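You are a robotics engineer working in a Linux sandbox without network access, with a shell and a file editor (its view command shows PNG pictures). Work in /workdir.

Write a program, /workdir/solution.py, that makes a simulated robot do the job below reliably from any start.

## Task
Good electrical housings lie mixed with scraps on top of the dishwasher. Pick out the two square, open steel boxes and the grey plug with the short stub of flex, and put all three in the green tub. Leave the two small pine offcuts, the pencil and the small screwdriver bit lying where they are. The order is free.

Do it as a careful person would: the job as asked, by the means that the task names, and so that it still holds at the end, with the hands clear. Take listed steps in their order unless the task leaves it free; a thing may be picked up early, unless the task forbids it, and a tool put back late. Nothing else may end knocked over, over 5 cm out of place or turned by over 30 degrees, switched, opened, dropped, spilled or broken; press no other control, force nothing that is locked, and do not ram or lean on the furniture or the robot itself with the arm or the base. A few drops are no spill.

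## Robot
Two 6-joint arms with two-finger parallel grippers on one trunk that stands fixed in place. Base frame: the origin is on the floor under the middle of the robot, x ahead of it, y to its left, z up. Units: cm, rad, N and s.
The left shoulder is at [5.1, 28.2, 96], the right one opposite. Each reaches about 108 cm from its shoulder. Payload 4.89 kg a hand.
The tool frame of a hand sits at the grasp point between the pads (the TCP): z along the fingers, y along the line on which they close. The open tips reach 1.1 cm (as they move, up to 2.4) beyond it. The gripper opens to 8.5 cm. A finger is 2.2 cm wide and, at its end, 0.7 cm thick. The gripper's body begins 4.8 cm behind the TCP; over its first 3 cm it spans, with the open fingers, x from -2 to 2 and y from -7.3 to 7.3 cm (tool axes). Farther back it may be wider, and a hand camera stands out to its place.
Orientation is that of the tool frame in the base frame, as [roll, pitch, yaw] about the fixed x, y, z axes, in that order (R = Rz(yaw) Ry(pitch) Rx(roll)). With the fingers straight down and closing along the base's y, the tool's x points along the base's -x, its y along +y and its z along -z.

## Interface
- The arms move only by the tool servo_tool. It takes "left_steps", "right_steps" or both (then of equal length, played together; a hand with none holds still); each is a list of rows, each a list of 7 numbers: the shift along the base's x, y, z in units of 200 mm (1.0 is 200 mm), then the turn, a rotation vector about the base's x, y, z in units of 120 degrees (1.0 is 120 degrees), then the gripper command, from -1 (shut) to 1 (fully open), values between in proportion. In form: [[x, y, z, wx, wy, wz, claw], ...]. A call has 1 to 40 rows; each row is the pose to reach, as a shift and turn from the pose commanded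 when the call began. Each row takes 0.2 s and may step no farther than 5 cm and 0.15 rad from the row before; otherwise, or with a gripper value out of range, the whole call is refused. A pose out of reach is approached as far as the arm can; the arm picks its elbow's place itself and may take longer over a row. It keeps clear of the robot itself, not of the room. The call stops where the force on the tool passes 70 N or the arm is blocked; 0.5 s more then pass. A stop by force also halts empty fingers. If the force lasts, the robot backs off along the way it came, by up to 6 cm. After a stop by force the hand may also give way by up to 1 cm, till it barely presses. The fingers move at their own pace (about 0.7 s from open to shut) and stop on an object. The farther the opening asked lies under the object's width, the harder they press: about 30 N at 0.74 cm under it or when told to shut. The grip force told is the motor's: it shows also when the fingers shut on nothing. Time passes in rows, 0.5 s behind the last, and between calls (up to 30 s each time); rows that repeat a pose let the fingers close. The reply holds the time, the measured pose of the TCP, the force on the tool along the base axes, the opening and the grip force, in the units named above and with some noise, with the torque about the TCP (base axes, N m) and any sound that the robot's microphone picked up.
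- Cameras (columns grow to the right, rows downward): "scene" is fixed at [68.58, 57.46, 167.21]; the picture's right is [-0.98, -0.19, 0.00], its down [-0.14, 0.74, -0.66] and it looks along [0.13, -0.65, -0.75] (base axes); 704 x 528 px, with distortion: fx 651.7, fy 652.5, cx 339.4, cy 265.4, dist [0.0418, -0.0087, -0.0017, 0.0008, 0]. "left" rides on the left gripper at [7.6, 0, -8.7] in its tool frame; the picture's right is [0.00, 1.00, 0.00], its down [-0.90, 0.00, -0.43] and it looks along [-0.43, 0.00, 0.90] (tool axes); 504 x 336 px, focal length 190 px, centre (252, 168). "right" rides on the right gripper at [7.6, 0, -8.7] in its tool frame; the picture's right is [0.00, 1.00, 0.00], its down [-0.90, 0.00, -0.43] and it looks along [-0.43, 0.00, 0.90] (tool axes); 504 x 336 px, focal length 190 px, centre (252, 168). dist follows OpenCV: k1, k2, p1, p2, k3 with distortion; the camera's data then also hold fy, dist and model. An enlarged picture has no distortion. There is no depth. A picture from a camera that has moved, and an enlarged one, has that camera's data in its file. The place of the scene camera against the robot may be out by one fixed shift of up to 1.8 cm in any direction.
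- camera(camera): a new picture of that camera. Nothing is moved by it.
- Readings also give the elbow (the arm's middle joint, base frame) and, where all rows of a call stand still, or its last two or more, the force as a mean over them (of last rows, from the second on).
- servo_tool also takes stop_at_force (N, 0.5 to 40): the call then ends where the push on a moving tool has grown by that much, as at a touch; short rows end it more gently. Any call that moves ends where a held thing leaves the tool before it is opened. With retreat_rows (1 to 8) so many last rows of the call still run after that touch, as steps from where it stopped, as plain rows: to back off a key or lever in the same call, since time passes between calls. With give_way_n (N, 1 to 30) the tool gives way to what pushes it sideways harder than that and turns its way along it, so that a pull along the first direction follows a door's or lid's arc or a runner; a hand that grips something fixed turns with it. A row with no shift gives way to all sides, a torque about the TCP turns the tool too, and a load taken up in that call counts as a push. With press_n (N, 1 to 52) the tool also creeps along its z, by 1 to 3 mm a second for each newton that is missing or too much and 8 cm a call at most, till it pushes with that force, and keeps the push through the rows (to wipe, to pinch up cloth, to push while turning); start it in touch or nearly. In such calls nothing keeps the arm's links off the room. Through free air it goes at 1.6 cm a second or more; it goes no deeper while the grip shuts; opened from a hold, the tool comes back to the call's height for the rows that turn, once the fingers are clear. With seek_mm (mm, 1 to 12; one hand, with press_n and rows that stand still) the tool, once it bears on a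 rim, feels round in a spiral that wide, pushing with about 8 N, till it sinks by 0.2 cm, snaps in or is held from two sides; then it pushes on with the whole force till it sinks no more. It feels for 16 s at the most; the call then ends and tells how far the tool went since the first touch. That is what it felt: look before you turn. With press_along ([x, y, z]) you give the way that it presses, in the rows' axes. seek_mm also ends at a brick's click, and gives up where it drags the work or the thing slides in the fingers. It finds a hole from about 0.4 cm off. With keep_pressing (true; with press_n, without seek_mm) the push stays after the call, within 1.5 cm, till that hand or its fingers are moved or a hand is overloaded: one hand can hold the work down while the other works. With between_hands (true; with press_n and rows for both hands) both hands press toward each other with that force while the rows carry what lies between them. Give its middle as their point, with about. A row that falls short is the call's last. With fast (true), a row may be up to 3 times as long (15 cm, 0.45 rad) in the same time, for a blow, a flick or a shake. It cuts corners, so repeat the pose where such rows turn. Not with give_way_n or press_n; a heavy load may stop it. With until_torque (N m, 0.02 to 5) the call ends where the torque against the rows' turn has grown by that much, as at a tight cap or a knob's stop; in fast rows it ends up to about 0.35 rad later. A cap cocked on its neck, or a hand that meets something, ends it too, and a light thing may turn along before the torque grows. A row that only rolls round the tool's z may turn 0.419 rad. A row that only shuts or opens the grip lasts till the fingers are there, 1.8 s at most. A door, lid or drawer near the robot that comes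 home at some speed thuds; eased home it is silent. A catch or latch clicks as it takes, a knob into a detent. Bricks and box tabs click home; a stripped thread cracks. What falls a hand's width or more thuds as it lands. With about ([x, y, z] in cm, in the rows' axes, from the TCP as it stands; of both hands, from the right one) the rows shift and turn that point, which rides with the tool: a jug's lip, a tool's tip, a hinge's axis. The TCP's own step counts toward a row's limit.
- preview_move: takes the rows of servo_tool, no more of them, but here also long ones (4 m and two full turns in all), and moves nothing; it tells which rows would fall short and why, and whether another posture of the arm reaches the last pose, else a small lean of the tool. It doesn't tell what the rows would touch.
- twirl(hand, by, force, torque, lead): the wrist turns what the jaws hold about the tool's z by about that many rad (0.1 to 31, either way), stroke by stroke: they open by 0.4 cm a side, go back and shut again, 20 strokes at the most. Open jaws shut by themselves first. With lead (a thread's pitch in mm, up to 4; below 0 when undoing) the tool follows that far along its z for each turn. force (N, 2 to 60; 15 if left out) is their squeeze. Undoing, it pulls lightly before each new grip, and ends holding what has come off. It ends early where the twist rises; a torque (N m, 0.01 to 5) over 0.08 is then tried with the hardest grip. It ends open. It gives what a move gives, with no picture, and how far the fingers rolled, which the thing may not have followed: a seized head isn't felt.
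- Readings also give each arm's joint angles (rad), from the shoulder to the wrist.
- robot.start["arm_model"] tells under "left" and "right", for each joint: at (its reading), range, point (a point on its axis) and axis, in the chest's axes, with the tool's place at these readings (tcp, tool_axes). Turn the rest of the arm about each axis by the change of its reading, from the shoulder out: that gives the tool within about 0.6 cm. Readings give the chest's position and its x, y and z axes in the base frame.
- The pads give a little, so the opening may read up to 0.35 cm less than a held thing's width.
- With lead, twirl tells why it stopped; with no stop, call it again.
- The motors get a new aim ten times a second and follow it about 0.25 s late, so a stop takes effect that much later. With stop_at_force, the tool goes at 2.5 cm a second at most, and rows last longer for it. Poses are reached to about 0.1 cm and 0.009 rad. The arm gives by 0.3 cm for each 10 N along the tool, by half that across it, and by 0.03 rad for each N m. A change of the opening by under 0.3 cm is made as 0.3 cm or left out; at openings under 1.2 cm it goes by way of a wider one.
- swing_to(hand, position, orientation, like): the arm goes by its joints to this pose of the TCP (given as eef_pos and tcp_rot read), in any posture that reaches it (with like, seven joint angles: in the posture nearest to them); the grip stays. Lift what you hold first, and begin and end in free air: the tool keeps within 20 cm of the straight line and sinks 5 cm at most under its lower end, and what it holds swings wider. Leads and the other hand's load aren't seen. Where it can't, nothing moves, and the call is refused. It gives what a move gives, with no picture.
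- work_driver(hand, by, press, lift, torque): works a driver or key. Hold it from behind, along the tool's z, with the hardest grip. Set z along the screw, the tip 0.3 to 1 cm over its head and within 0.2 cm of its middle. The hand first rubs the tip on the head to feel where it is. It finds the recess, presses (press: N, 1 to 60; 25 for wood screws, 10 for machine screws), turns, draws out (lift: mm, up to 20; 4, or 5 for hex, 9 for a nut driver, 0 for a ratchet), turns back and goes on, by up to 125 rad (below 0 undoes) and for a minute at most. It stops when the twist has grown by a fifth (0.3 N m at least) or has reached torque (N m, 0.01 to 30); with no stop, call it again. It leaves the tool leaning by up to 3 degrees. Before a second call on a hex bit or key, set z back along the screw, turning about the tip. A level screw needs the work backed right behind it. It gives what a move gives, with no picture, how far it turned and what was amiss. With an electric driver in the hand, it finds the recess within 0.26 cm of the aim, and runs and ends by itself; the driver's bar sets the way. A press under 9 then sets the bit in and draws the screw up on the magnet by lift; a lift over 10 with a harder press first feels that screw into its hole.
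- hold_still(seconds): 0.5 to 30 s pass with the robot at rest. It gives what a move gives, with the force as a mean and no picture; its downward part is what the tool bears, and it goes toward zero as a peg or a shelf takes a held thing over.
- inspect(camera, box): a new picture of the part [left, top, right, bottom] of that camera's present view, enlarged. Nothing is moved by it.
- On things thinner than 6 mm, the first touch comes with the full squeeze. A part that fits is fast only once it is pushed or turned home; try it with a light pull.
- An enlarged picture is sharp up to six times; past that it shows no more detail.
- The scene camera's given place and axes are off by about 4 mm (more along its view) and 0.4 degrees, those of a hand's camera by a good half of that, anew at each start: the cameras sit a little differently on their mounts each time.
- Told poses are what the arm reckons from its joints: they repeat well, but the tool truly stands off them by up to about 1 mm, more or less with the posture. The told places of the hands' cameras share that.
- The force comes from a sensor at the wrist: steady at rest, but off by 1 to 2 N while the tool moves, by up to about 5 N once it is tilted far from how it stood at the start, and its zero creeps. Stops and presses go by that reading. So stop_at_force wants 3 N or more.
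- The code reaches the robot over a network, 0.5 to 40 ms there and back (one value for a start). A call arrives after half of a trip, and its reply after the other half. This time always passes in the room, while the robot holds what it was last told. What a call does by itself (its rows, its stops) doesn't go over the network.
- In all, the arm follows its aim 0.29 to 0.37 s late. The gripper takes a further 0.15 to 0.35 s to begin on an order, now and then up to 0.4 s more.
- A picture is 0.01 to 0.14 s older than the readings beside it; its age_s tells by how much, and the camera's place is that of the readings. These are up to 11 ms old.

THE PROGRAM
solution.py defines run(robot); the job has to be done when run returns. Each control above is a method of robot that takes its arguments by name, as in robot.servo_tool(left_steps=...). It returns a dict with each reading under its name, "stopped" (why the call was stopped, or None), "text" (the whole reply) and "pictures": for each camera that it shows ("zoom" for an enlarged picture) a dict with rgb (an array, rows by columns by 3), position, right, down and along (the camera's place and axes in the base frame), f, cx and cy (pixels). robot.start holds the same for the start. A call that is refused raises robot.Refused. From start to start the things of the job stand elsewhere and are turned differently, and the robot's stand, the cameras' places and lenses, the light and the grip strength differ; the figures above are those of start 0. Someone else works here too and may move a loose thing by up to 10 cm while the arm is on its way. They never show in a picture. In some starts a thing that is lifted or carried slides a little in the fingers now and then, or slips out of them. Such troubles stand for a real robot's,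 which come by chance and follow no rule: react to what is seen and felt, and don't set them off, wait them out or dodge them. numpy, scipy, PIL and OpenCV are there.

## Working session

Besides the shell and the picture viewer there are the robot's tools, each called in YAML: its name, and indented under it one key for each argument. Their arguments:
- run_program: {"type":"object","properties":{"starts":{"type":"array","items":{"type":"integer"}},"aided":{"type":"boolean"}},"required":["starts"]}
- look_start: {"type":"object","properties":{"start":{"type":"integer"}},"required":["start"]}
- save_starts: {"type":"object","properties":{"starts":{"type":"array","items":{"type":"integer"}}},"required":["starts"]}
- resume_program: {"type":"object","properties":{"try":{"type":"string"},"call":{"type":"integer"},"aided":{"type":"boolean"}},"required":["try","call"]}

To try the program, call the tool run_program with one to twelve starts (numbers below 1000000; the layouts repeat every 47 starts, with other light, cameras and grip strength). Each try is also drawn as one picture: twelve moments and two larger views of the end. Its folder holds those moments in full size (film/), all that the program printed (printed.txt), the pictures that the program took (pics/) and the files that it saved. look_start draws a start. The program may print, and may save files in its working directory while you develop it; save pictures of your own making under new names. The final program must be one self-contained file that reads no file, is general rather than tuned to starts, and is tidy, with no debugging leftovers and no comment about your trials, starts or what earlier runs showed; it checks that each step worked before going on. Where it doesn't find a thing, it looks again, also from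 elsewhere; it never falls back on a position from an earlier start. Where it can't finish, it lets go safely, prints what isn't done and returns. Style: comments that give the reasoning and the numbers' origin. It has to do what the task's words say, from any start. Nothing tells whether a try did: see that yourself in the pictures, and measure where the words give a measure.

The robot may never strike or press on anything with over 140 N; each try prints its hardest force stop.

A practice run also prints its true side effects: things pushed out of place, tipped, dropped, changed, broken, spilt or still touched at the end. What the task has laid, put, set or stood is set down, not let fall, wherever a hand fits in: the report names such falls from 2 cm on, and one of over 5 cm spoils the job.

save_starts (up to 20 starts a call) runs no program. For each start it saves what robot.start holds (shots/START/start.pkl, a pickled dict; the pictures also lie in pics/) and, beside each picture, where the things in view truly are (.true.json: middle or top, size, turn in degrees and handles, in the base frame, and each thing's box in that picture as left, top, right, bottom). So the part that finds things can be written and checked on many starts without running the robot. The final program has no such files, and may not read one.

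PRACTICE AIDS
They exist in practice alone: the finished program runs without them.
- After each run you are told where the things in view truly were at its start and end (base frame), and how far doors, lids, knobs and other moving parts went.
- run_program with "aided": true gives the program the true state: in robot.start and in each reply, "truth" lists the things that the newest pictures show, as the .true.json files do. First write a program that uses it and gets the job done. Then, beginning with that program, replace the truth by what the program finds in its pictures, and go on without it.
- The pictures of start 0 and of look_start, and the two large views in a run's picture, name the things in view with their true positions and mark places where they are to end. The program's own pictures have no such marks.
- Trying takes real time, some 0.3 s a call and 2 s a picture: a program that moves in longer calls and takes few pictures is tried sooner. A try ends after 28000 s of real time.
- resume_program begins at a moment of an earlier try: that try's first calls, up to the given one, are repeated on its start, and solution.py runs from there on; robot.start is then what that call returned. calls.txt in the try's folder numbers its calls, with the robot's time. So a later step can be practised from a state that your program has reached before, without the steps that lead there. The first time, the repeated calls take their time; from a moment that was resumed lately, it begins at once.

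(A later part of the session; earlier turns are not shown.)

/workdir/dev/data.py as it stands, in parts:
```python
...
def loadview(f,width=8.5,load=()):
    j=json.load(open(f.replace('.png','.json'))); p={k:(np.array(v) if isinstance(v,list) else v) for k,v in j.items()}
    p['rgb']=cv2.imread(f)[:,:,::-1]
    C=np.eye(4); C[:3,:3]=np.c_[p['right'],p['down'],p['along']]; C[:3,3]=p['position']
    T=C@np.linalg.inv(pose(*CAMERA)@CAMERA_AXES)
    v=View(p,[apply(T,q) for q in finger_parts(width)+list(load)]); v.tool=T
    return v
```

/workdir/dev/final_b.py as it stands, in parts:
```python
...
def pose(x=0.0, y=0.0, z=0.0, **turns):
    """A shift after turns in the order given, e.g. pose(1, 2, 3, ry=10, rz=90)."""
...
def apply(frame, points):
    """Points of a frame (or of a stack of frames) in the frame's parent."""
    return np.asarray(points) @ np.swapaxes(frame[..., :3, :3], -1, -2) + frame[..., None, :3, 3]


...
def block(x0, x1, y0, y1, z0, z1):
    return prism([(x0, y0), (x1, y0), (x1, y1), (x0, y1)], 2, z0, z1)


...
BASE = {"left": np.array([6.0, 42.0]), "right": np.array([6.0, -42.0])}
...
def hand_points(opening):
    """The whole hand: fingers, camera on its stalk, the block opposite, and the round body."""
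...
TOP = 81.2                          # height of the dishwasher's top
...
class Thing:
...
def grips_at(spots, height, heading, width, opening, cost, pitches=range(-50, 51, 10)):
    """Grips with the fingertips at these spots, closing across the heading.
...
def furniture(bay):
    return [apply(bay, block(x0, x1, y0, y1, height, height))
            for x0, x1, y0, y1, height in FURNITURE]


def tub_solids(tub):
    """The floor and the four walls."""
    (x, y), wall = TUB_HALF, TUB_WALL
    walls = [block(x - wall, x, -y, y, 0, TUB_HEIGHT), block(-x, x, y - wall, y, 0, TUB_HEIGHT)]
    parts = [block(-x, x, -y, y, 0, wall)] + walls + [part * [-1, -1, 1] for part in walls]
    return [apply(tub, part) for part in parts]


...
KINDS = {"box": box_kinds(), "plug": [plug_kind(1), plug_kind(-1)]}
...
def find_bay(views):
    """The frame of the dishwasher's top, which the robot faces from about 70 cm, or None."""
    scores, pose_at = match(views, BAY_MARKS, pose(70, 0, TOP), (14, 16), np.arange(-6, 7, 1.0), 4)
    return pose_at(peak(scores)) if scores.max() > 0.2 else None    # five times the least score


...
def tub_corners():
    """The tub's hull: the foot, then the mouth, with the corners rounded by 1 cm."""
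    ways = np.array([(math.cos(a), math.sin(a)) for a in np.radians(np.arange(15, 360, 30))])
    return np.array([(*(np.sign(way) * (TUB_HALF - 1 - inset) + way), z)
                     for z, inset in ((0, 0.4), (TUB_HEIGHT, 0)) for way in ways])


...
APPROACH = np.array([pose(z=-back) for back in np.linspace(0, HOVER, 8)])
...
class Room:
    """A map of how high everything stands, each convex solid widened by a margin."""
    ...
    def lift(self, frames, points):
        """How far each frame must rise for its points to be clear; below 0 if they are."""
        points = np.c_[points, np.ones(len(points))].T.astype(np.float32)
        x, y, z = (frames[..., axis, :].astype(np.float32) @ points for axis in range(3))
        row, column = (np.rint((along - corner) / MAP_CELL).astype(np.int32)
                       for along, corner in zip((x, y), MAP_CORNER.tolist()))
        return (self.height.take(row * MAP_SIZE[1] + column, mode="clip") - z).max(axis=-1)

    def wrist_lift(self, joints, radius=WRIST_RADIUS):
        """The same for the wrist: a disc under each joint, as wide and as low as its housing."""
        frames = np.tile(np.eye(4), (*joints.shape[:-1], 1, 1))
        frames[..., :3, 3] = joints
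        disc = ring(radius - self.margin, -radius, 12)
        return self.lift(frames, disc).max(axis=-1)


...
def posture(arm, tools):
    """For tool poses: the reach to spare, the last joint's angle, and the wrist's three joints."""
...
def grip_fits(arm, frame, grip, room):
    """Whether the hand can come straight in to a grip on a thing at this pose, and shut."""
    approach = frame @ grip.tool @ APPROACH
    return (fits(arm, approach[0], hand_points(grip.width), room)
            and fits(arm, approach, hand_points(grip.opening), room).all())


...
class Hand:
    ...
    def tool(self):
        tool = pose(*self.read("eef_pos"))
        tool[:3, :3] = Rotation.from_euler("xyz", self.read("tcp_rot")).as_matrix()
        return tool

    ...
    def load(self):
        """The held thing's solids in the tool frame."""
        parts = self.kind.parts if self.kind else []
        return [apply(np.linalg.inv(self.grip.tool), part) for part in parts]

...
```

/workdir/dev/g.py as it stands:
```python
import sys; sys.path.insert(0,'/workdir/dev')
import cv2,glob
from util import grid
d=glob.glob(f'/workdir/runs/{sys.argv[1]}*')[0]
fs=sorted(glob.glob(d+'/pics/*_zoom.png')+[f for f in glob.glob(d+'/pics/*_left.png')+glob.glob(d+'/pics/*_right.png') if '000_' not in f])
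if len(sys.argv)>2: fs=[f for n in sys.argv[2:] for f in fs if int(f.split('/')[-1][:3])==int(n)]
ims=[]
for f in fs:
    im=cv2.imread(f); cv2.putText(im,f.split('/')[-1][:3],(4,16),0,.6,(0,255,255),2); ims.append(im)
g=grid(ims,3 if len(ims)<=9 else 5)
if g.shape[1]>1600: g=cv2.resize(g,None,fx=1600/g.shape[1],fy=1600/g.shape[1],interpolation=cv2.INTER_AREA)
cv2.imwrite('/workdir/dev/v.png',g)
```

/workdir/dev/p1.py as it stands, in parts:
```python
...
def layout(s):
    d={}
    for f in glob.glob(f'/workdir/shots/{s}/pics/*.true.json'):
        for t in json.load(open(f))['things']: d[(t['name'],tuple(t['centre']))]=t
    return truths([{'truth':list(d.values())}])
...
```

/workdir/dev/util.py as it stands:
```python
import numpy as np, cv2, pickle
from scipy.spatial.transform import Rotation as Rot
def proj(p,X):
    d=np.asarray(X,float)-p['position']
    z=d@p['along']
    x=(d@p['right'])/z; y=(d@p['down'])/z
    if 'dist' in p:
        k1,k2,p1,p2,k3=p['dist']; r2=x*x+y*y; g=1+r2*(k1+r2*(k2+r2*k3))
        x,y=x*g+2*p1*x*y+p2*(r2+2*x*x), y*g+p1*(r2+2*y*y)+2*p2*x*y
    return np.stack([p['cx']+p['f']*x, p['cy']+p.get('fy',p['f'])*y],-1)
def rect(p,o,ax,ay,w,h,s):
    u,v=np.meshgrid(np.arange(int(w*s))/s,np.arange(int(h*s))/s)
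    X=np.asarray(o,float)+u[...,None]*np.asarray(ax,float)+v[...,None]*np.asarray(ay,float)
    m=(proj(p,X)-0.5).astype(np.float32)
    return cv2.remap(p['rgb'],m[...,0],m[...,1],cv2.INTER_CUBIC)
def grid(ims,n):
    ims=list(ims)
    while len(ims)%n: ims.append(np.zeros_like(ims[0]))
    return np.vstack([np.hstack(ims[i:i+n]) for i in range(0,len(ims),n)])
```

```bash
cd /workdir; cat dev/data.py | head -60; cat > dev/r1.py <<'E'
from p1 import *
import json,cv2
def lv(f):
    j=json.load(open(f[:-4]+'.json')); return j
print(lv('/workdir/runs/035_start40/pics/003_zoom.png'))
E
cd dev; OMP_NUM_THREADS=1 python r1.py; grep -n "def loadview" -A14 *.py | head -30
```

```text
import sys,glob,pickle,time; sys.path.insert(0,'/workdir/dev')
from sol import *
def mkview(l):
    h=l['cam']; st=l['state']; T=np.eye(4); T[:3,3]=st[h+'_eef_pos']; T[:3,:3]=Rotation.from_euler('xyz',st[h+'_tcp_rot']).as_matrix()
    return View(l['pic'],[apply(T,p) for p in finger_parts(st[h+'_width'])])
def truths(L):
    d={}
    for l in L:
        for t in l['truth']: d[(t['name'],tuple(t['centre']))]=t
    out={'box':[],'plug':[],'tub':[],'bay':[]}
    for t in d.values():
        c=t['centre']
        if 'back box' in t['name']: out['box'].append(pose(c[0],c[1],TOP,rz=t['yaw']))
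        if 'plug' in t['name']: out['plug'].append(pose(c[0],c[1],TOP,rz=t['yaw'])@pose(-.95,3.55))
        if 'green tub' in t['name']: out['tub'].append(pose(c[0],c[1],TOP,rz=t['yaw']))
        if 'dial' in t['name']: out['bay'].append(pose(c[0]+10,c[1]-4.6,TOP))
    return out
def err(T,Ts,sym):
    if T is None: return 'NONE'
    t=min(Ts,key=lambda t:gap(t,T)[0]); d=T[:2,3]-t[:2,3]
    a=np.degrees(np.arctan2(T[1,0],T[0,0])-np.arctan2(t[1,0],t[0,0])); a=(a+sym/2)%sym-sym/2
    return f'{d[0]:+.1f},{d[1]:+.1f},{a:+.0f}'
import json
def loadview(f,width=8.5,load=()):
    j=json.load(open(f.replace('.png','.json'))); p={k:(np.array(v) if isinstance(v,list) else v) for k,v in j.items()}
    p['rgb']=cv2.imread(f)[:,:,::-1]
    C=np.eye(4); C[:3,:3]=np.c_[p['right'],p['down'],p['along']]; C[:3,3]=p['position']
    T=C@np.linalg.inv(pose(*CAMERA)@CAMERA_AXES)
    v=View(p,[apply(T,q) for q in finger_parts(width)+list(load)]); v.tool=T
    return v
{'position': [63.85, -16.99, 124.14], 'right': [-0.0033, 1.0, 0.0033], 'down': [0.872, 0.0013, 0.4895], 'along': [0.4895, 0.0045, -0.872], 'f': 284.7, 'cx': 207.0, 'cy': 252.0, 'age_s': 0.026}
data.py:24:def loadview(f,width=8.5,load=()):
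data.py-25-    j=json.load(open(f.replace('.png','.json'))); p={k:(np.array(v) if isinstance(v,list) else v) for k,v in j.items()}
data.py-26-    p['rgb']=cv2.imread(f)[:,:,::-1]
data.py-27-    C=np.eye(4); C[:3,:3]=np.c_[p['right'],p['down'],p['along']]; C[:3,3]=p['position']
data.py-28-    T=C@np.linalg.inv(pose(*CAMERA)@CAMERA_AXES)
data.py-29-    v=View(p,[apply(T,q) for q in finger_parts(width)+list(load)]); v.tool=T
data.py-30-    return v
```

```bash
cd /workdir; OMP_NUM_THREADS=1 python dev/g.py 035_start40 3 6 44 53 56 60 62; cp dev/v.png dev/v40.png
```

```text
(no output)
```

View /workdir/dev/v40.png

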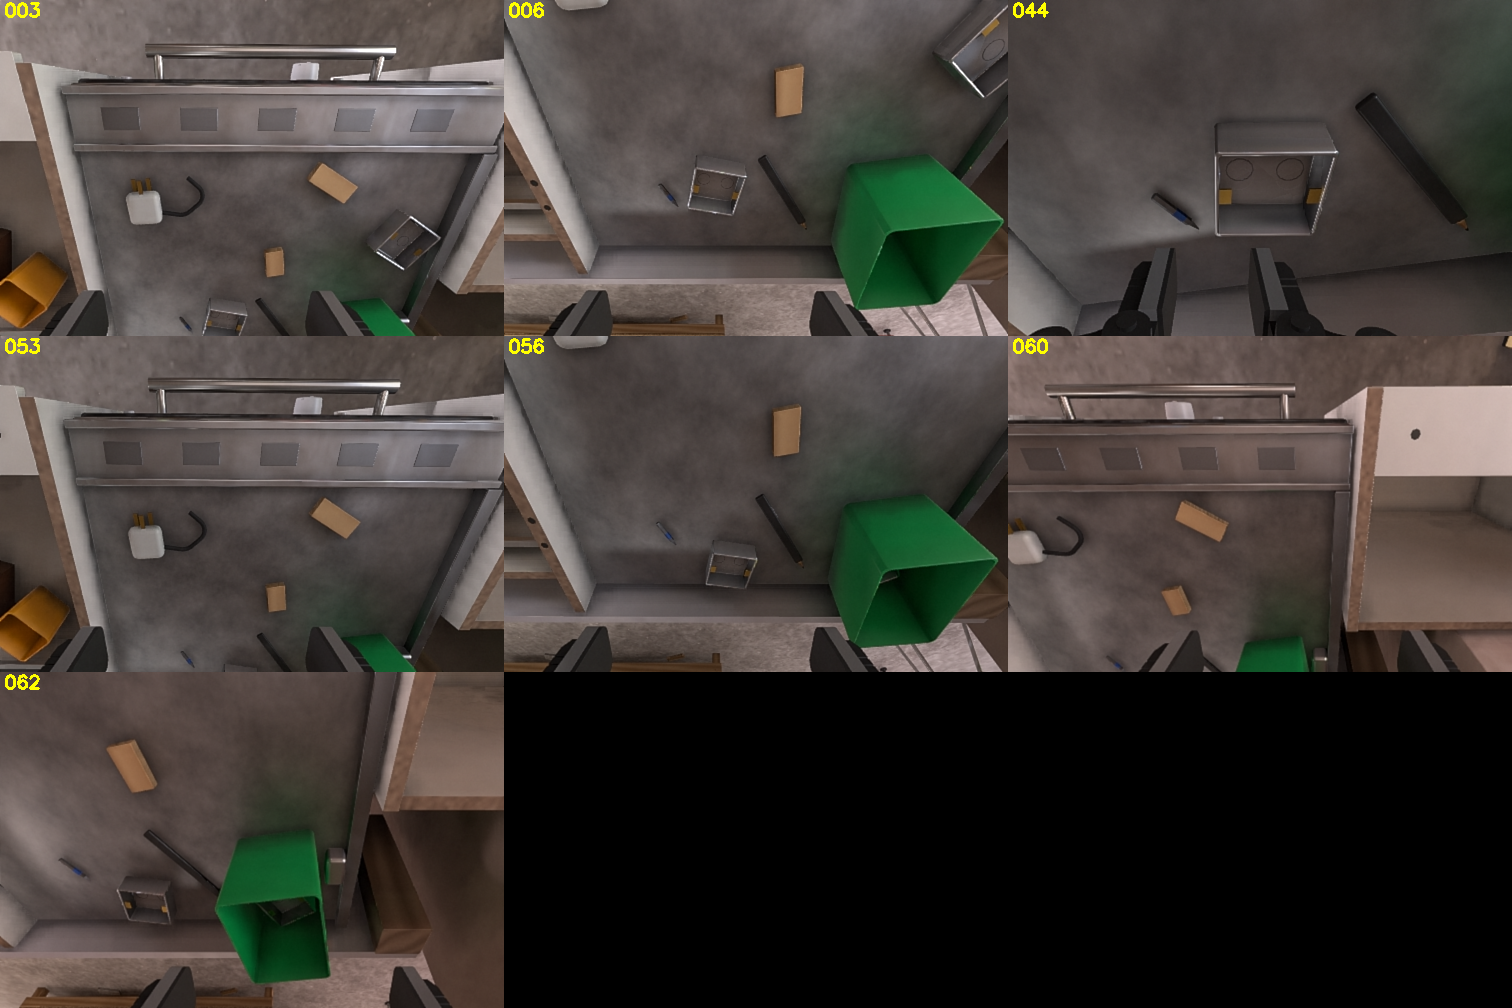

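```bash
cd /workdir/dev; cat > r1.py <<'E'
from p1 import *
V=[loadview(f'/workdir/runs/035_start40/pics/{n}_zoom.png') for n in ('003','006','010','012')]
bay=find_bay(V); print(np.round(bay[:2,3],1),np.degrees(np.arctan2(bay[1,0],bay[0,0])))
pickle.dump(bay,open('bay40.pkl','wb'))
tub=pose(106.9,12.1,TOP,rz=9); box=pose(110.6,-10.6,TOP,rz=-100)
room=Room(furniture(bay)+tub_solids(tub),.1)
k=KINDS['box'][0]
for pitch in (20,30,40,50,55,60,65,70):
  for g in grips_at([(-3.45,0),(3.45,0)],1.6,90,.3,2.8,1,[pitch]):
    ap=box@g.tool@APPROACH
    sp,tw,j=posture('right',ap)
    if abs(tw[0])<160: print(pitch,'spare',np.round(sp[[0,-1]],1),'tw',round(tw[0]),'wrist',np.round(room.wrist_lift(j).max(),1),'hand',np.round(room.lift(ap,hand_points(2.8)).max(),1), np.round(j[0,:,2]))
print(np.round([b[:2,3] for b in pickle.load(open('bays.pkl','rb')).values()] if isinstance(pickle.load(open('bays.pkl','rb')),dict) else [b[:2,3] for b in pickle.load(open('bays.pkl','rb'))],0).T)
E
OMP_NUM_THREADS=1 python r1.py; cat mc.py; cat mc2.py; cat moved.py; nproc
```

```text
[71.2 -6.2] 0.0
20 spare [-28.8 -33.8] tw -19 wrist -13.5 hand -1.6 [111. 111. 108.]
20 spare [-25.9 -31.1] tw -16 wrist -13.5 hand -1.6 [111. 111. 108.]
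30 spare [-33.2 -39.5] tw -17 wrist -11.6 hand -1.5 [111. 111. 106.]
30 spare [-30.5 -36.9] tw -14 wrist -11.6 hand -1.5 [111. 111. 106.]
40 spare [-37.5 -44.8] tw -14 wrist -9.1 hand 0.0 [110. 110. 104.]
40 spare [-34.8 -42.3] tw -12 wrist -9.1 hand -0.3 [110. 110. 104.]
50 spare [-41.5 -49.7] tw -12 wrist -12.4 hand 1.6 [108. 108. 101.]
50 spare [-38.9 -47.2] tw -10 wrist -12.4 hand 1.6 [108. 108. 101.]
55 spare [-43.3 -51.9] tw -10 wrist -10.6 hand 2.4 [107. 107.  99.]
55 spare [-40.8 -49.5] tw -9 wrist -10.6 hand 2.1 [107. 107.  99.]
60 spare [-45.1 -54. ] tw -9 wrist -8.6 hand 2.9 [105. 105.  97.]
60 spare [-42.5 -51.6] tw -8 wrist -8.6 hand 3.1 [105. 105.  97.]
65 spare [-46.8 -55.9] tw -8 wrist -6.6 hand 3.4 [104. 104.  95.]
65 spare [-44.2 -53.6] tw -6 wrist -6.6 hand 3.6 [104. 104.  95.]
70 spare [-48.3 -57.7] tw -6 wrist -4.5 hand 4.0 [102. 102.  93.]
70 spare [-45.8 -55.3] tw -5 wrist -4.5 hand 5.1 [102. 102.  93.]
[[72. 66. 66. 72. 66. 66. 66. 66. 66. 66. 66. 66. 72. 66. 66. 72. 66. 72.
  66. 72.]
 [ 4. -1. -1. -6. -1.  4. -1. -1.  4. -1. -1. -6.  4. -1. -6. -1.  4. -1.
  -1. -1.]]
# offline: how often has a thing at a random pose some grip?
from p1 import *
rng=np.random.default_rng(int(sys.argv[1])); bad=0; n=0; hist=collections.Counter()
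class H: 
    def __init__(s,a): s.arm=a
for it in range(int(sys.argv[2])):
    tr=layout(rng.integers(20)); tub=tr['tub'][0]
    bay=pose(rng.choice([66.5,71.5]),rng.choice([3.5,-1.5,-6.5]),TOP)
    if Room(furniture(bay),.1).lift(tub,tub_corners())>.1: continue
    J=Job.__new__(Job); J.bay,J.tub,J.things,J.scraps,J.contents,J.failures=bay,tub,[],[],[],collections.Counter()
    R=Room(J.solids()+[apply(tub,tub_corners())],.1)
    for name in KINDS:
        k=KINDS[name][0]
        while 1:
            fr=bay@pose(rng.uniform(0,46),rng.uniform(-30,28),rz=rng.uniform(0,360))
            if R.lift(fr,np.vstack(k.parts))<=.01: break
        t=Thing(k,fr,1); c=min(J.best_grip(H(a),t)[1] for a in BASE); hist[name,min(int(c),6) if c<99 else 'none']+=1
        if c>99: print(name,np.round(np.linalg.inv(bay)@fr[:,3])[:2],np.round(fr[:2,3]),'tub',np.round(np.linalg.inv(tub)@fr[:,3])[:2],flush=True)
print(sorted(hist.items(),key=str))
from dry import *
rng=np.random.default_rng(int(sys.argv[1])); hist=collections.Counter()
for it in range(int(sys.argv[2])):
    s=rng.integers(20); tub=layout(s)['tub'][0]; bay=bays[s]; F=furniture(bay)
    hull=[apply(tub,tub_corners())]; R=Room(F+hull,.1); N=Room(hull,3,)
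    rooms={sl:Room(F+tub_solids(tub@np.diag([*(1-sl/TUB_HALF),1,1])),.1) for sl in (0,1,1.8)}
    for name in KINDS:
        k=KINDS[name][0]; P=np.vstack(k.parts)
        while 1:
            fr=pose(*(tub[:2,3]+rng.uniform(-20,20,2)),TOP,rz=rng.uniform(0,360))
            if fr[0,3]<tub[0,3]+2 and R.lift(fr,P)<=.01 and N.lift(fr,P)>1: break
        ok=next((sl for sl,room in rooms.items() if any(grip_fits(a,fr,g,room) for g in k.grips for a in BASE)),None)
        hist[name,ok]+=1
        if ok is None: print(name,np.round(np.linalg.inv(bay)@fr[:,3])[:2],np.round(fr[:2,3]),'tub',np.round(np.linalg.inv(tub)@fr[:,3])[:2],flush=True)
print(sorted(hist.items(),key=str))
import glob,pickle,numpy as np
for f in sorted(glob.glob('runs/*/log.pkl')):
    L=pickle.load(open(f,'rb')); d={}
    for i,l in enumerate(L):
        for t in (l.get('truth') or []):
            d.setdefault(t['name'],{}).setdefault(tuple(np.round(t['centre'],0)),i)
    out={k:v for k,v in d.items() if len(v)>(2 if ('back box' in k or 'offcut' in k) else 1)}
    if out: print(f,{k:{tuple(map(float,a)):b for a,b in v.items()} for k,v in out.items()})
2
```

```bash
cd /workdir/dev; sed -i 's/for pitch in (20,30,40,50,55,60,65,70)/for pitch in (-20,-30,-40,-45,-50,-55,-60,-65,-70)/; $d' r1.py; OMP_NUM_THREADS=1 python r1.py; python - <<'E'
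from p1 import *
for s in range(20):
    tr=layout(s); print(s,[np.round(b[:2,3]).tolist() for b in tr['box']],[np.round(b[:2,3]).tolist() for b in tr['plug']],np.round(tr['tub'][0][:2,3]))
E
```

```text
[71.2 -6.2] 0.0
-20 spare [-11.9 -10.4] tw -22 wrist -16.8 hand -1.6 [105. 105. 108.]
-20 spare [-11.9 -10.4] tw 158 wrist -16.8 hand -1.6 [105. 105. 108.]
-20 spare [-8.6 -7. ] tw -18 wrist -16.7 hand -1.6 [105. 105. 108.]
-30 spare [-8.7 -5.3] tw -21 wrist -13.5 hand -1.5 [102. 102. 106.]
-30 spare [-8.7 -5.3] tw 159 wrist -13.5 hand -1.5 [102. 102. 106.]
-30 spare [-5.2 -1.7] tw -18 wrist -13.4 hand -1.5 [102. 102. 106.]
-40 spare [-6.2 -1.1] tw -20 wrist -9.5 hand -1.5 [ 98.  98. 104.]
-40 spare [-2.6  2.7] tw -17 wrist -9.4 hand -1.5 [ 98.  98. 104.]
-45 spare [-5.2  0.7] tw -19 wrist -7.3 hand -1.4 [ 96.  96. 102.]
-45 spare [-1.6  4.5] tw -16 wrist -7.2 hand -1.4 [ 95.  95. 102.]
-50 spare [-4.6  2.1] tw -17 wrist -5.1 hand -1.4 [ 93.  93. 101.]
-50 spare [-0.9  6. ] tw -15 wrist -5.0 hand -1.4 [ 93.  93. 101.]
-55 spare [-4.2  3.1] tw -16 wrist -2.7 hand -1.4 [91. 91. 99.]
-55 spare [-0.5  7.1] tw -13 wrist -2.6 hand -1.4 [91. 91. 99.]
-60 spare [-4.   3.7] tw -14 wrist -0.2 hand -0.2 [88. 88. 97.]
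-60 spare [-0.3  7.8] tw -12 wrist -0.2 hand -0.2 [88. 88. 97.]
-65 spare [-4.2  3.9] tw -12 wrist 2.3 hand 1.0 [86. 86. 95.]
-65 spare [-0.5  8. ] tw -10 wrist 2.4 hand 1.0 [86. 86. 95.]
-70 spare [-4.6  3.7] tw -10 wrist 4.8 hand 2.3 [83. 83. 93.]
-70 spare [-0.9  7.9] tw -8 wrist 5.3 hand 2.3 [83. 83. 93.]
0 [[85.0, 13.0], [93.0, -12.0]] [[80.0, -19.0]] [102.  17.]
1 [[76.0, 12.0], [86.0, -20.0]] [[75.0, -18.0]] [93. 10.]
2 [[78.0, 21.0], [99.0, -13.0]] [[74.0, -15.0]] [100.  16.]
3 [[75.0, 24.0], [91.0, -20.0]] [[72.0, -14.0]] [92. 15.]
4 [[86.0, 16.0], [94.0, -13.0]] [[79.0, -13.0]] [104.  17.]
5 [[72.0, 16.0], [92.0, -24.0]] [[69.0, -25.0]] [89. 13.]
6 [[80.0, 25.0], [91.0, -16.0]] [[71.0, -10.0]] [101.  20.]
7 [[76.0, 20.0], [84.0, -16.0]] [[70.0, -21.0]] [98. 13.]
8 [[81.0, 7.0], [90.0, -10.0]] [[77.0, -28.0]] [95. 16.]
9 [[72.0, 13.0], [89.0, -26.0]] [[77.0, -18.0]] [87. 12.]
10 [[76.0, 20.0], [96.0, -22.0]] [[74.0, -16.0]] [90. 13.]
11 [[94.0, 14.0], [94.0, -27.0]] [[76.0, -22.0]] [93. -0.]
12 [[84.0, 13.0], [97.0, -18.0]] [[77.0, -17.0]] [106.  17.]
13 [[78.0, 4.0], [92.0, -24.0]] [[76.0, -21.0]] [98.  7.]
14 [[80.0, 3.0], [91.0, -15.0]] [[72.0, -16.0]] [95. 11.]
15 [[79.0, 22.0], [96.0, -21.0]] [[79.0, -12.0]] [100.  16.]
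16 [[74.0, 21.0], [106.0, -8.0]] [[70.0, -22.0]] [100.  17.]
17 [[77.0, 17.0], [96.0, -16.0]] [[81.0, -14.0]] [102.  17.]
18 [[75.0, 17.0], [90.0, -25.0]] [[75.0, -22.0]] [94. 12.]
19 [[82.0, 20.0], [91.0, -13.0]] [[82.0, -27.0]] [102.  15.]
```

save_starts:
  starts: [20,21,22,23,24,25,26,27,28,29,30,31,32,33,34,35,36,37,38,39]

```text
shots/20: start.pkl, pics/000_scene.true.json, pics/000_right.true.json, pics/000_left.true.json
shots/21: start.pkl, pics/000_scene.true.json, pics/000_right.true.json, pics/000_left.true.json
shots/22: start.pkl, pics/000_scene.true.json, pics/000_right.true.json, pics/000_left.true.json
shots/23: start.pkl, pics/000_scene.true.json, pics/000_right.true.json, pics/000_left.true.json
shots/24: start.pkl, pics/000_scene.true.json, pics/000_right.true.json, pics/000_left.true.json
shots/25: start.pkl, pics/000_scene.true.json, pics/000_right.true.json, pics/000_left.true.json
shots/26: start.pkl, pics/000_scene.true.json, pics/000_right.true.json, pics/000_left.true.json
shots/27: start.pkl, pics/000_scene.true.json, pics/000_right.true.json, pics/000_left.true.json
shots/28: start.pkl, pics/000_scene.true.json, pics/000_right.true.json, pics/000_left.true.json
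shots/29: start.pkl, pics/000_scene.true.json, pics/000_right.true.json, pics/000_left.true.json
shots/30: start.pkl, pics/000_scene.true.json, pics/000_right.true.json, pics/000_left.true.json
shots/31: start.pkl, pics/000_scene.true.json, pics/000_right.true.json, pics/000_left.true.json
shots/32: start.pkl, pics/000_scene.true.json, pics/000_right.true.json, pics/000_left.true.json
shots/33: start.pkl, pics/000_scene.true.json, pics/000_right.true.json, pics/000_left.true.json
shots/34: start.pkl, pics/000_scene.true.json, pics/000_right.true.json, pics/000_left.true.json
shots/35: start.pkl, pics/000_scene.true.json, pics/000_right.true.json, pics/000_left.true.json
shots/36: start.pkl, pics/000_scene.true.json, pics/000_right.true.json, pics/000_left.true.json
shots/37: start.pkl, pics/000_scene.true.json, pics/000_right.true.json, pics/000_left.true.json
shots/38: start.pkl, pics/000_scene.true.json, pics/000_right.true.json, pics/000_left.true.json
shots/39: start.pkl, pics/000_scene.true.json, pics/000_right.true.json, pics/000_left.true.json
```

save_starts:
  starts: [40,41,42,43,44,45,46]

```text
shots/40: start.pkl, pics/000_scene.true.json, pics/000_right.true.json, pics/000_left.true.json
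shots/41: start.pkl, pics/000_scene.true.json, pics/000_right.true.json, pics/000_left.true.json
shots/42: start.pkl, pics/000_scene.true.json, pics/000_right.true.json, pics/000_left.true.json
shots/43: start.pkl, pics/000_scene.true.json, pics/000_right.true.json, pics/000_left.true.json
shots/44: start.pkl, pics/000_scene.true.json, pics/000_right.true.json, pics/000_left.true.json
shots/45: start.pkl, pics/000_scene.true.json, pics/000_right.true.json, pics/000_left.true.json
shots/46: start.pkl, pics/000_scene.true.json, pics/000_right.true.json, pics/000_left.true.json
```

```bash
cd /workdir/dev; cat > r2.py <<'E'
from p1 import *
bays=pickle.load(open('bays.pkl','rb')); bays=dict(enumerate(bays)) if isinstance(bays,list) else dict(bays)
print(type(pickle.load(open('bays.pkl','rb'))), {s:np.round(b[:2,3],1).tolist() for s,b in bays.items()})
for s in range(20,47):
    if s in bays and s<20: continue
    ds=sorted(glob.glob(f'/workdir/runs/0[23][45]_start{s}'))
    fs=sorted(glob.glob(ds[-1]+'/pics/*_zoom.png'))[:4]
    bays[s]=find_bay([loadview(f) for f in fs]); tr=layout(s)
    print(s,np.round(bays[s][:2,3],1),[np.round(b[:2,3]).tolist() for b in tr['box']],[np.round(b[:2,3]).tolist() for b in tr['plug']],[np.round(t[:2,3]).tolist() for t in tr['tub']],flush=True)
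pickle.dump(bays,open('bays47.pkl','wb'))
E
OMP_NUM_THREADS=1 python r2.py
```

```text
<class 'dict'> {0: [71.5, 3.5], 1: [66.5, -1.5], 10: [66.5, -1.5], 11: [71.5, -6.5], 2: [66.5, -1.5], 3: [66.5, 3.5], 4: [66.5, -1.5], 5: [66.5, -1.5], 6: [66.5, 3.5], 7: [66.5, -1.5], 8: [66.5, -1.5], 9: [66.5, -6.5], 12: [71.5, 3.5], 13: [66.5, -1.5], 14: [66.5, -6.5], 15: [71.5, -1.5], 16: [66.5, 3.5], 17: [71.5, -1.5], 18: [66.5, -1.5], 19: [71.5, -1.5]}
20 [66.8 -1.2] [[77.0, 22.0], [74.0, -25.0]] [[77.0, -10.0]] [[95.0, 17.0]]
21 [66.8 -1.2] [[70.0, 14.0], [93.0, -24.0]] [[76.0, -15.0]] [[95.0, 17.0]]
22 [67.2 -1.5] [[74.0, 14.0], [89.0, -24.0]] [[71.0, -23.0]] [[90.0, 16.0]]
23 [66.8 -1.2] [[74.0, 20.0], [87.0, -22.0]] [[77.0, -20.0]] [[92.0, 15.0]]
24 [66.8  4. ] [[84.0, 22.0], [85.0, -18.0]] [[72.0, -4.0]] [[103.0, 21.0]]
25 [66.5  3.8] [[76.0, 16.0], [85.0, 4.0]] [[70.0, -13.0]] [[105.0, 18.0]]
26 [67. -1.] [[74.0, 10.0], [92.0, -18.0]] [[75.0, -24.0]] [[92.0, 12.0]]
27 [71.5 -1.5] [[82.0, 6.0], [92.0, -26.0]] [[77.0, -26.0]] [[100.0, 10.0]]
28 [71.2 -1.5] [[78.0, 14.0], [91.0, -26.0]] [[82.0, -17.0]] [[92.0, 14.0]]
29 [66.8  4. ] [[70.0, 24.0], [81.0, -20.0]] [[75.0, -6.0]] [[88.0, 23.0]]
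30 [67.  -6.5] [[79.0, 6.0], [83.0, -21.0]] [[72.0, -18.0]] [[95.0, 13.0]]
31 [67.2  3.8] [[73.0, 9.0], [87.0, -17.0]] [[76.0, -12.0]] [[90.0, 20.0]]
32 [71.5  3.8] [[79.0, 21.0], [95.0, -12.0]] [[81.0, -13.0]] [[97.0, 21.0]]
33 [66.8 -6.5] [[80.0, 15.0], [80.0, 4.0]] [[82.0, -21.0]] [[102.0, 12.0]]
34 [66.5 -1.2] [[81.0, 13.0], [93.0, -15.0]] [[78.0, -12.0]] [[100.0, 15.0]]
35 [67.  -6.5] [[80.0, 14.0], [87.0, -8.0]] [[78.0, -27.0]] [[102.0, 4.0]]
36 [67.  -6.5] [[72.0, 11.0], [91.0, -32.0]] [[76.0, -25.0]] [[92.0, 5.0]]
37 [67.   3.8] [[74.0, 27.0], [80.0, -5.0]] [[77.0, -17.0]] [[92.0, 20.0]]
38 [67. -1.] [[75.0, 21.0], [101.0, -26.0]] [[83.0, -26.0]] [[95.0, 17.0]]
39 [67.  -1.5] [[75.0, 10.0], [92.0, -22.0]] [[75.0, -23.0]] [[88.0, 12.0]]
40 [71.2 -6.2] [[85.0, 15.0], [102.0, -14.0]] [[80.0, -26.0]] [[107.0, 12.0]]
41 [66.8  4. ] [[79.0, 11.0], [100.0, -15.0]] [[73.0, -21.0]] [[100.0, 19.0]]
42 [67.  -1.2] [[72.0, 16.0], [86.0, -3.0]] [[76.0, -26.0]] [[88.0, 16.0]]
43 [66.2 -6.5] [[80.0, 10.0], [88.0, -20.0]] [[78.0, -21.0]] [[95.0, 11.0]]
44 [66.8 -6.5] [[88.0, 5.0], [87.0, -26.0]] [[77.0, -26.0]] [[102.0, 7.0]]
45 [66.8  3.8] [[79.0, 16.0], [85.0, -20.0]] [[72.0, -21.0]] [[98.0, 17.0]]
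46 [66.8  4. ] [[72.0, 25.0], [88.0, -17.0]] [[73.0, -14.0]] [[90.0, 19.0]]
```

```bash
cd /workdir/dev; cat > r3.py <<'E'
# one thing (or the tub) moved by 4..10 cm: has every thing still some grip?
from p1 import *
bays=pickle.load(open('bays47.pkl','rb'))
class H:
    def __init__(s,a): s.arm=a
def cases(s,rng,n):
    tr=layout(s); bay=bays[s]; F=furniture(bay)
    for who in range(4):
        for it in range(n):
            tub=tr['tub'][0]; things=[Thing(KINDS[k][0],f,1) for k in ('box','plug') for f in sorted(tr[k],key=lambda f:-f[1,3])]
            others=F+[x for i,t in enumerate(things) if i!=who for x in t.solids]+([apply(tub,tub_corners())] if who<3 else [])
            R=Room(others,.3)
            for _ in range(50):
                r,a=rng.uniform(4,10),rng.uniform(0,2*np.pi); S=pose(r*np.cos(a),r*np.sin(a))
                if who==3:
                    if R.lift(S@tub,np.vstack([block(-8.5,8.5,-6,6,0,0),block(-6,6,-3,3,0,0)]))<=.01: tub=S@tub; break
                elif R.lift(S@things[who].pose,np.vstack(things[who].kind.parts))<=.01: things[who].pose=S@things[who].pose; break
            yield who,bay,tub,things
if __name__=='__main__':
  out=[]; hist=collections.Counter()
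  for s in range(int(sys.argv[1]),47,2):
    rng=np.random.default_rng(s)
    for who,bay,tub,things in cases(s,rng,20):
        room=Room(furniture(bay)+tub_solids(tub),.1)
        for t in (things if who==3 else [things[who]]):
            ok=any(grip_fits(a,t.pose,g,room) for g in sorted(t.kind.grips,key=lambda g:g.cost) for a in BASE)
            if not ok:
                hist[who,t.kind.name]+=1; out.append((s,who,t.kind.name,t.pose,tub))
                print(s,who,t.kind.name,np.round(t.pose[:2,3]),'r',round(min(math.dist(b,t.pose[:2,3]) for b in BASE.values()),1),'bay',np.round(np.linalg.inv(bay)@t.pose[:,3])[:2],'tub',np.round(np.linalg.inv(tub)@t.pose[:,3])[:2],flush=True)
        hist[who]+=1
        if who==3: hist['tubr',int(math.dist(BASE['left'],tub[:2,3])//3*3)]+=1
  print(sorted(hist.items(),key=str)); pickle.dump(out,open(f'nogrip{sys.argv[1]}.pkl','wb'))
E
export OMP_NUM_THREADS=1; (timeout 560 python r3.py 0 > n0.txt &  timeout 560 python r3.py 1 > n1.txt; wait); cat n0.txt n1.txt
```

```text
[(('tubr', 102), 28), (('tubr', 105), 22), (('tubr', 81), 4), (('tubr', 84), 10), (('tubr', 87), 36), (('tubr', 90), 65), (('tubr', 93), 82), (('tubr', 96), 124), (('tubr', 99), 109), (0, 480), (1, 480), (2, 480), (3, 480)]
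[(('tubr', 102), 39), (('tubr', 105), 20), (('tubr', 108), 4), (('tubr', 78), 1), (('tubr', 81), 12), (('tubr', 84), 32), (('tubr', 87), 36), (('tubr', 90), 73), (('tubr', 93), 81), (('tubr', 96), 81), (('tubr', 99), 81), (0, 460), (1, 460), (2, 460), (3, 460)]
```

```bash
cd /workdir/dev; cat > r4.py <<'E'
from p1 import *
bays=pickle.load(open('bays47.pkl','rb'))
def cover(s,k):
    bay=bays[s]; tr=layout(s); tub=tr['tub'][0]; S=furniture(bay)+tub_solids(tub); room=Room(S,.1); R=Room(S+[apply(tub,tub_corners())],.2)
    ys=range(-26,27,3); print('layout',s,'bay y',' '.join(f'{y:3d}' for y in ys))
    for x in range(30,44,2):
        row=[]
        for y in ys:
            n=ok=0
            for yaw in range(0,k.symmetry//2,k.symmetry//18):
                f=bay@pose(x,y,rz=yaw)
                if R.lift(f,np.vstack(k.parts))>.01: continue
                n+=1; gs=[g for g in k.grips if True]
                T=np.array([f@g.tool for g in gs])
                ok+=any(grip_fits(a,f,g,room) for a in BASE for g,sp in zip(gs,posture(a,T)[0]) if sp>=0)
            row.append(f'{ok}/{n}' if n else '  .')
        print(f'x={bay[0,3]+x:5.1f}      ',' '.join(row),flush=True)
for s in map(int,sys.argv[1:]): cover(s,KINDS['box'][0])
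E
export OMP_NUM_THREADS=1; (timeout 560 python r4.py 40 > n0.txt &  timeout 560 python r4.py 16 > n1.txt; wait); cat n0.txt n1.txt
```

```text
layout 40 bay y -26 -23 -20 -17 -14 -11  -8  -5  -2   1   4   7  10  13  16  19  22  25
x=101.2         . 9/9 9/9 9/9 9/9 9/9 9/9 9/9 9/9 9/9 9/9 3/3   .   .   .   .   .   .
x=103.2         . 9/9 9/9 9/9 9/9 9/9 9/9 9/9 9/9 9/9 9/9 3/3   .   .   .   .   .   .
x=105.2         . 9/9 9/9 9/9 9/9 9/9 9/9 9/9 9/9 9/9 8/9 4/5   .   .   .   .   .   .
x=107.2         . 9/9 9/9 9/9 9/9 9/9 9/9 9/9 9/9 5/9 4/9 0/7   .   .   .   .   .   .
x=109.2         . 9/9 9/9 9/9 9/9 9/9 8/9 5/9 3/9 1/9 0/9 0/9   .   .   .   .   .   .
x=111.2         . 7/9 8/9 6/9 4/9 0/9 1/9 0/9 0/9 0/9 0/9 0/9   .   .   .   .   .   .
x=113.2         . 0/1 0/1 0/1 0/1 0/1 0/1 0/1 0/1 0/1 0/1 0/1   .   .   .   .   .   .
layout 16 bay y -26 -23 -20 -17 -14 -11  -8  -5  -2   1   4   7  10  13  16  19  22  25
x= 96.5       1/1 9/9 9/9 9/9 9/9 9/9 9/9 9/9 9/9 9/9   .   .   .   .   .   .   .   .
x= 98.5       1/1 9/9 9/9 9/9 9/9 9/9 9/9 9/9 9/9 9/9   .   .   .   .   .   .   .   .
x=100.5       1/1 9/9 9/9 9/9 9/9 9/9 9/9 9/9 9/9 9/9   .   .   .   .   .   .   .   .
x=102.5       1/1 9/9 9/9 9/9 9/9 9/9 9/9 9/9 9/9 9/9   .   .   .   .   .   .   .   .
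x=104.5       1/1 9/9 9/9 9/9 9/9 9/9 9/9 9/9 7/9 5/9   .   .   .   .   .   .   .   .
x=106.5       1/1 9/9 9/9 9/9 9/9 9/9 7/9 0/9 1/9 1/9   .   .   .   .   .   .   .   .
x=108.5       1/1 1/1 1/1 1/1 0/1 0/1 0/1 0/1 0/1 0/1   .   .   .   .   .   .   .   .
```

```bash
cd /workdir; cp -r src dev/src_b; grep -n "DEBUG" src/e_job.py; grep -n "def best_grip" -A95 src/e_job.py | sed -n 1,62p; cat dev/x4.py | head -50
```

```text
49:            print("  REFUSED", np.round(gap(start, tools[0]), 1), np.round(rows[0], 3), np.round(decompose(self.arm, start)), np.round(decompose(self.arm, tools[0])))  # DEBUG
52:        print("  LAG", self.arm, np.round(gap(self.tool, tools[-1]), 1), len(tools), np.round(decompose(self.arm, tools[0])), np.round(decompose(self.arm, tools[-1])), np.round(decompose(self.arm, self.tool)), self.read("joint angles"), self.reading["text"][:300]) if not stopped and (gap(self.tool, tools[-1])[0] > 0.5 or gap(self.tool, tools[-1])[1] > 1.2) else 0  # DEBUG
55:            print("  slip", np.round(start[:3, 3]), np.round(self.tool[:3, 3]), self.read("width"), stopped, self.reading.get("sound"))  # DEBUG
237:        print("  found", [(t.kind.name[0] + str(KINDS[t.kind.name].index(t.kind)), round(t.score, 2), *np.round(t.pose[:2, 3]).astype(int).tolist()) for t in found if t.score > 0.3])  # DEBUG
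257:            print("  tub", np.round(tub[:2, 3], 1), round(tub_misfit(views, tub), 2))  # DEBUG
301:        print("  close", name, round(seen.score, 2), np.round(seen.pose[:2, 3], 1), np.round(gap(seen.pose, thing.pose), 1), "tub", round(tub_misfit([view], self.tub), 2))  # DEBUG
317:            print("  shut", hand.read("width"), hand.read("finger_force"), hand.read("wrist_force"))  # DEBUG
336:        print("  laid", np.round(frame[:2, 3], 1), round(hand.tool[2, 3] - goal[2, 3], 2), hand.read("wrist_force"))  # DEBUG
357:            print("  entry", round(float(tub_misfit([hand.look()], self.tub)), 2))  # DEBUG
361:                print("  in tub lowest", round(goal[2, 3] - depth - TOP - TUB_WALL, 1), "short", round(hand.tool[2, 3] - goal[2, 3], 1), touched, np.round(decompose(hand.arm, goal)), hand.read("wrist_force"))  # DEBUG
384:        print("  choose", thing.kind.name, [round(options[hand][1], 2) for hand in self.hands])  # DEBUG
279:    def best_grip(self, hand, thing):
280-        """The cheapest grip that fits, and its cost; a tight fit and past failures add to it."""
281-        solids = self.solids(but=thing)
282-        # A scrap may be only a shadow, and the fingers feel their way; so it forbids no grip.
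283-        rooms = {0.0: Room(solids + self.scraps, 1.2), 0.6: Room(solids + self.scraps, 0.5),
284-                 2.5: Room(solids, 0.5), 4.0: Room(solids, 0.1)}
285-        best, least = None, math.inf
286-        for grip in thing.kind.grips:
287-            twist = posture(hand.arm, thing.pose @ grip.tool)[1]
288-            cost = grip.cost + 0.4 * self.failures[grip] + abs(twist) / 2000
289-            for extra, room in rooms.items():
290-                if cost + extra < least and grip_fits(hand.arm, thing.pose, grip, room):
291-                    best, least = grip, cost + extra
292-        return best, least
293-
294-    def pick(self, hand, thing, grip):
295-        """Grip a thing and lift it off; False if from close by the grip proves not to fit."""
296-        name, hand.opening = thing.kind.name, grip.opening
297-        self.failures[grip] += 1    # taken back when the thing has been set down
298-        self.travel(hand, thing.pose @ grip.tool @ pose(z=-HOVER))
299-        view = hand.look_at(thing.pose[:3, 3], 12)
300-        seen = find_again(view, thing.kind, thing.pose)
301-        print("  close", name, round(seen.score, 2), np.round(seen.pose[:2, 3], 1), np.round(gap(seen.pose, thing.pose), 1), "tub", round(tub_misfit([view], self.tub), 2))  # DEBUG
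302-        if seen.score < CONFIRMED:
303-            raise Setback(f"the {name} is not where it lay")
304-        # This view shows little of the tub, so the survey that follows a doubt has the last word.
305-        self.tub_doubted = not (self.tub_doubted or tub_unmoved(view, self.tub))
306-        if self.tub_doubted:
307-            raise Setback("the tub seems to have been moved")
308-        thing.pose = seen.pose
309-        if not grip_fits(hand.arm, thing.pose, grip, Room(self.solids(but=thing), 0.1)):
310-            return False
311-        goal = thing.pose @ grip.tool
312-        hand.straight(goal @ pose(z=-6), LOADED_STEP)
313-        hand.feel(goal, NEAR_STEP)
314-        trouble = f"the fingers met something on the way to the {name}"
315-        if gap(hand.tool, goal)[0] < DEPTH_SLACK:
316-            hand.set_opening(0)
317-            print("  shut", hand.read("width"), hand.read("finger_force"), hand.read("wrist_force"))  # DEBUG
318-            narrowest = max(grip.width - WIDTH_SLACK, grip.width / 2)
319-            # A box that was moved at the last moment may be caught by another of its walls.
320-            if (narrowest < hand.read("width") < grip.width + WIDTH_SLACK
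321-                    and not lies_elsewhere(hand.look(), thing)):
322-                self.things.remove(thing)
323-                hand.kind, hand.grip, self.carried = thing.kind, grip, thing
324-                hand.straight(pose(z=2) @ hand.tool, NEAR_STEP)
325-                return True
326-            hand.set_opening(grip.opening)
327-            trouble = f"the fingers did not close on the {name} as planned"
328-        hand.straight(goal @ pose(z=-HOVER), LOADED_STEP)
329-        raise Setback(trouble)
330-
331-    def lay_down(self, hand, frame):
332-        """Lay the held thing on the top at this pose."""
333-        thing, goal = Thing(hand.kind, frame, 1.0), frame @ hand.grip.tool
334-        self.travel(hand, pose(z=SCRAP_HEIGHT + HEADROOM) @ goal)
335-        hand.feel(pose(z=-0.3) @ goal, TOUCH_STEP)
336-        print("  laid", np.round(frame[:2, 3], 1), round(hand.tool[2, 3] - goal[2, 3], 2), hand.read("wrist_force"))  # DEBUG
337-        hand.let_go()
338-        self.things.insert(0, thing)
339-        hand.straight(hand.tool @ pose(z=-HOVER), LOADED_STEP)
340-        return thing


_survey = Job.survey
def _blind(self):
    _survey(self)
    if not self.searches:
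        self.things = [t for t in self.things if t.kind.name != "plug"]
Job.survey = _blind
```

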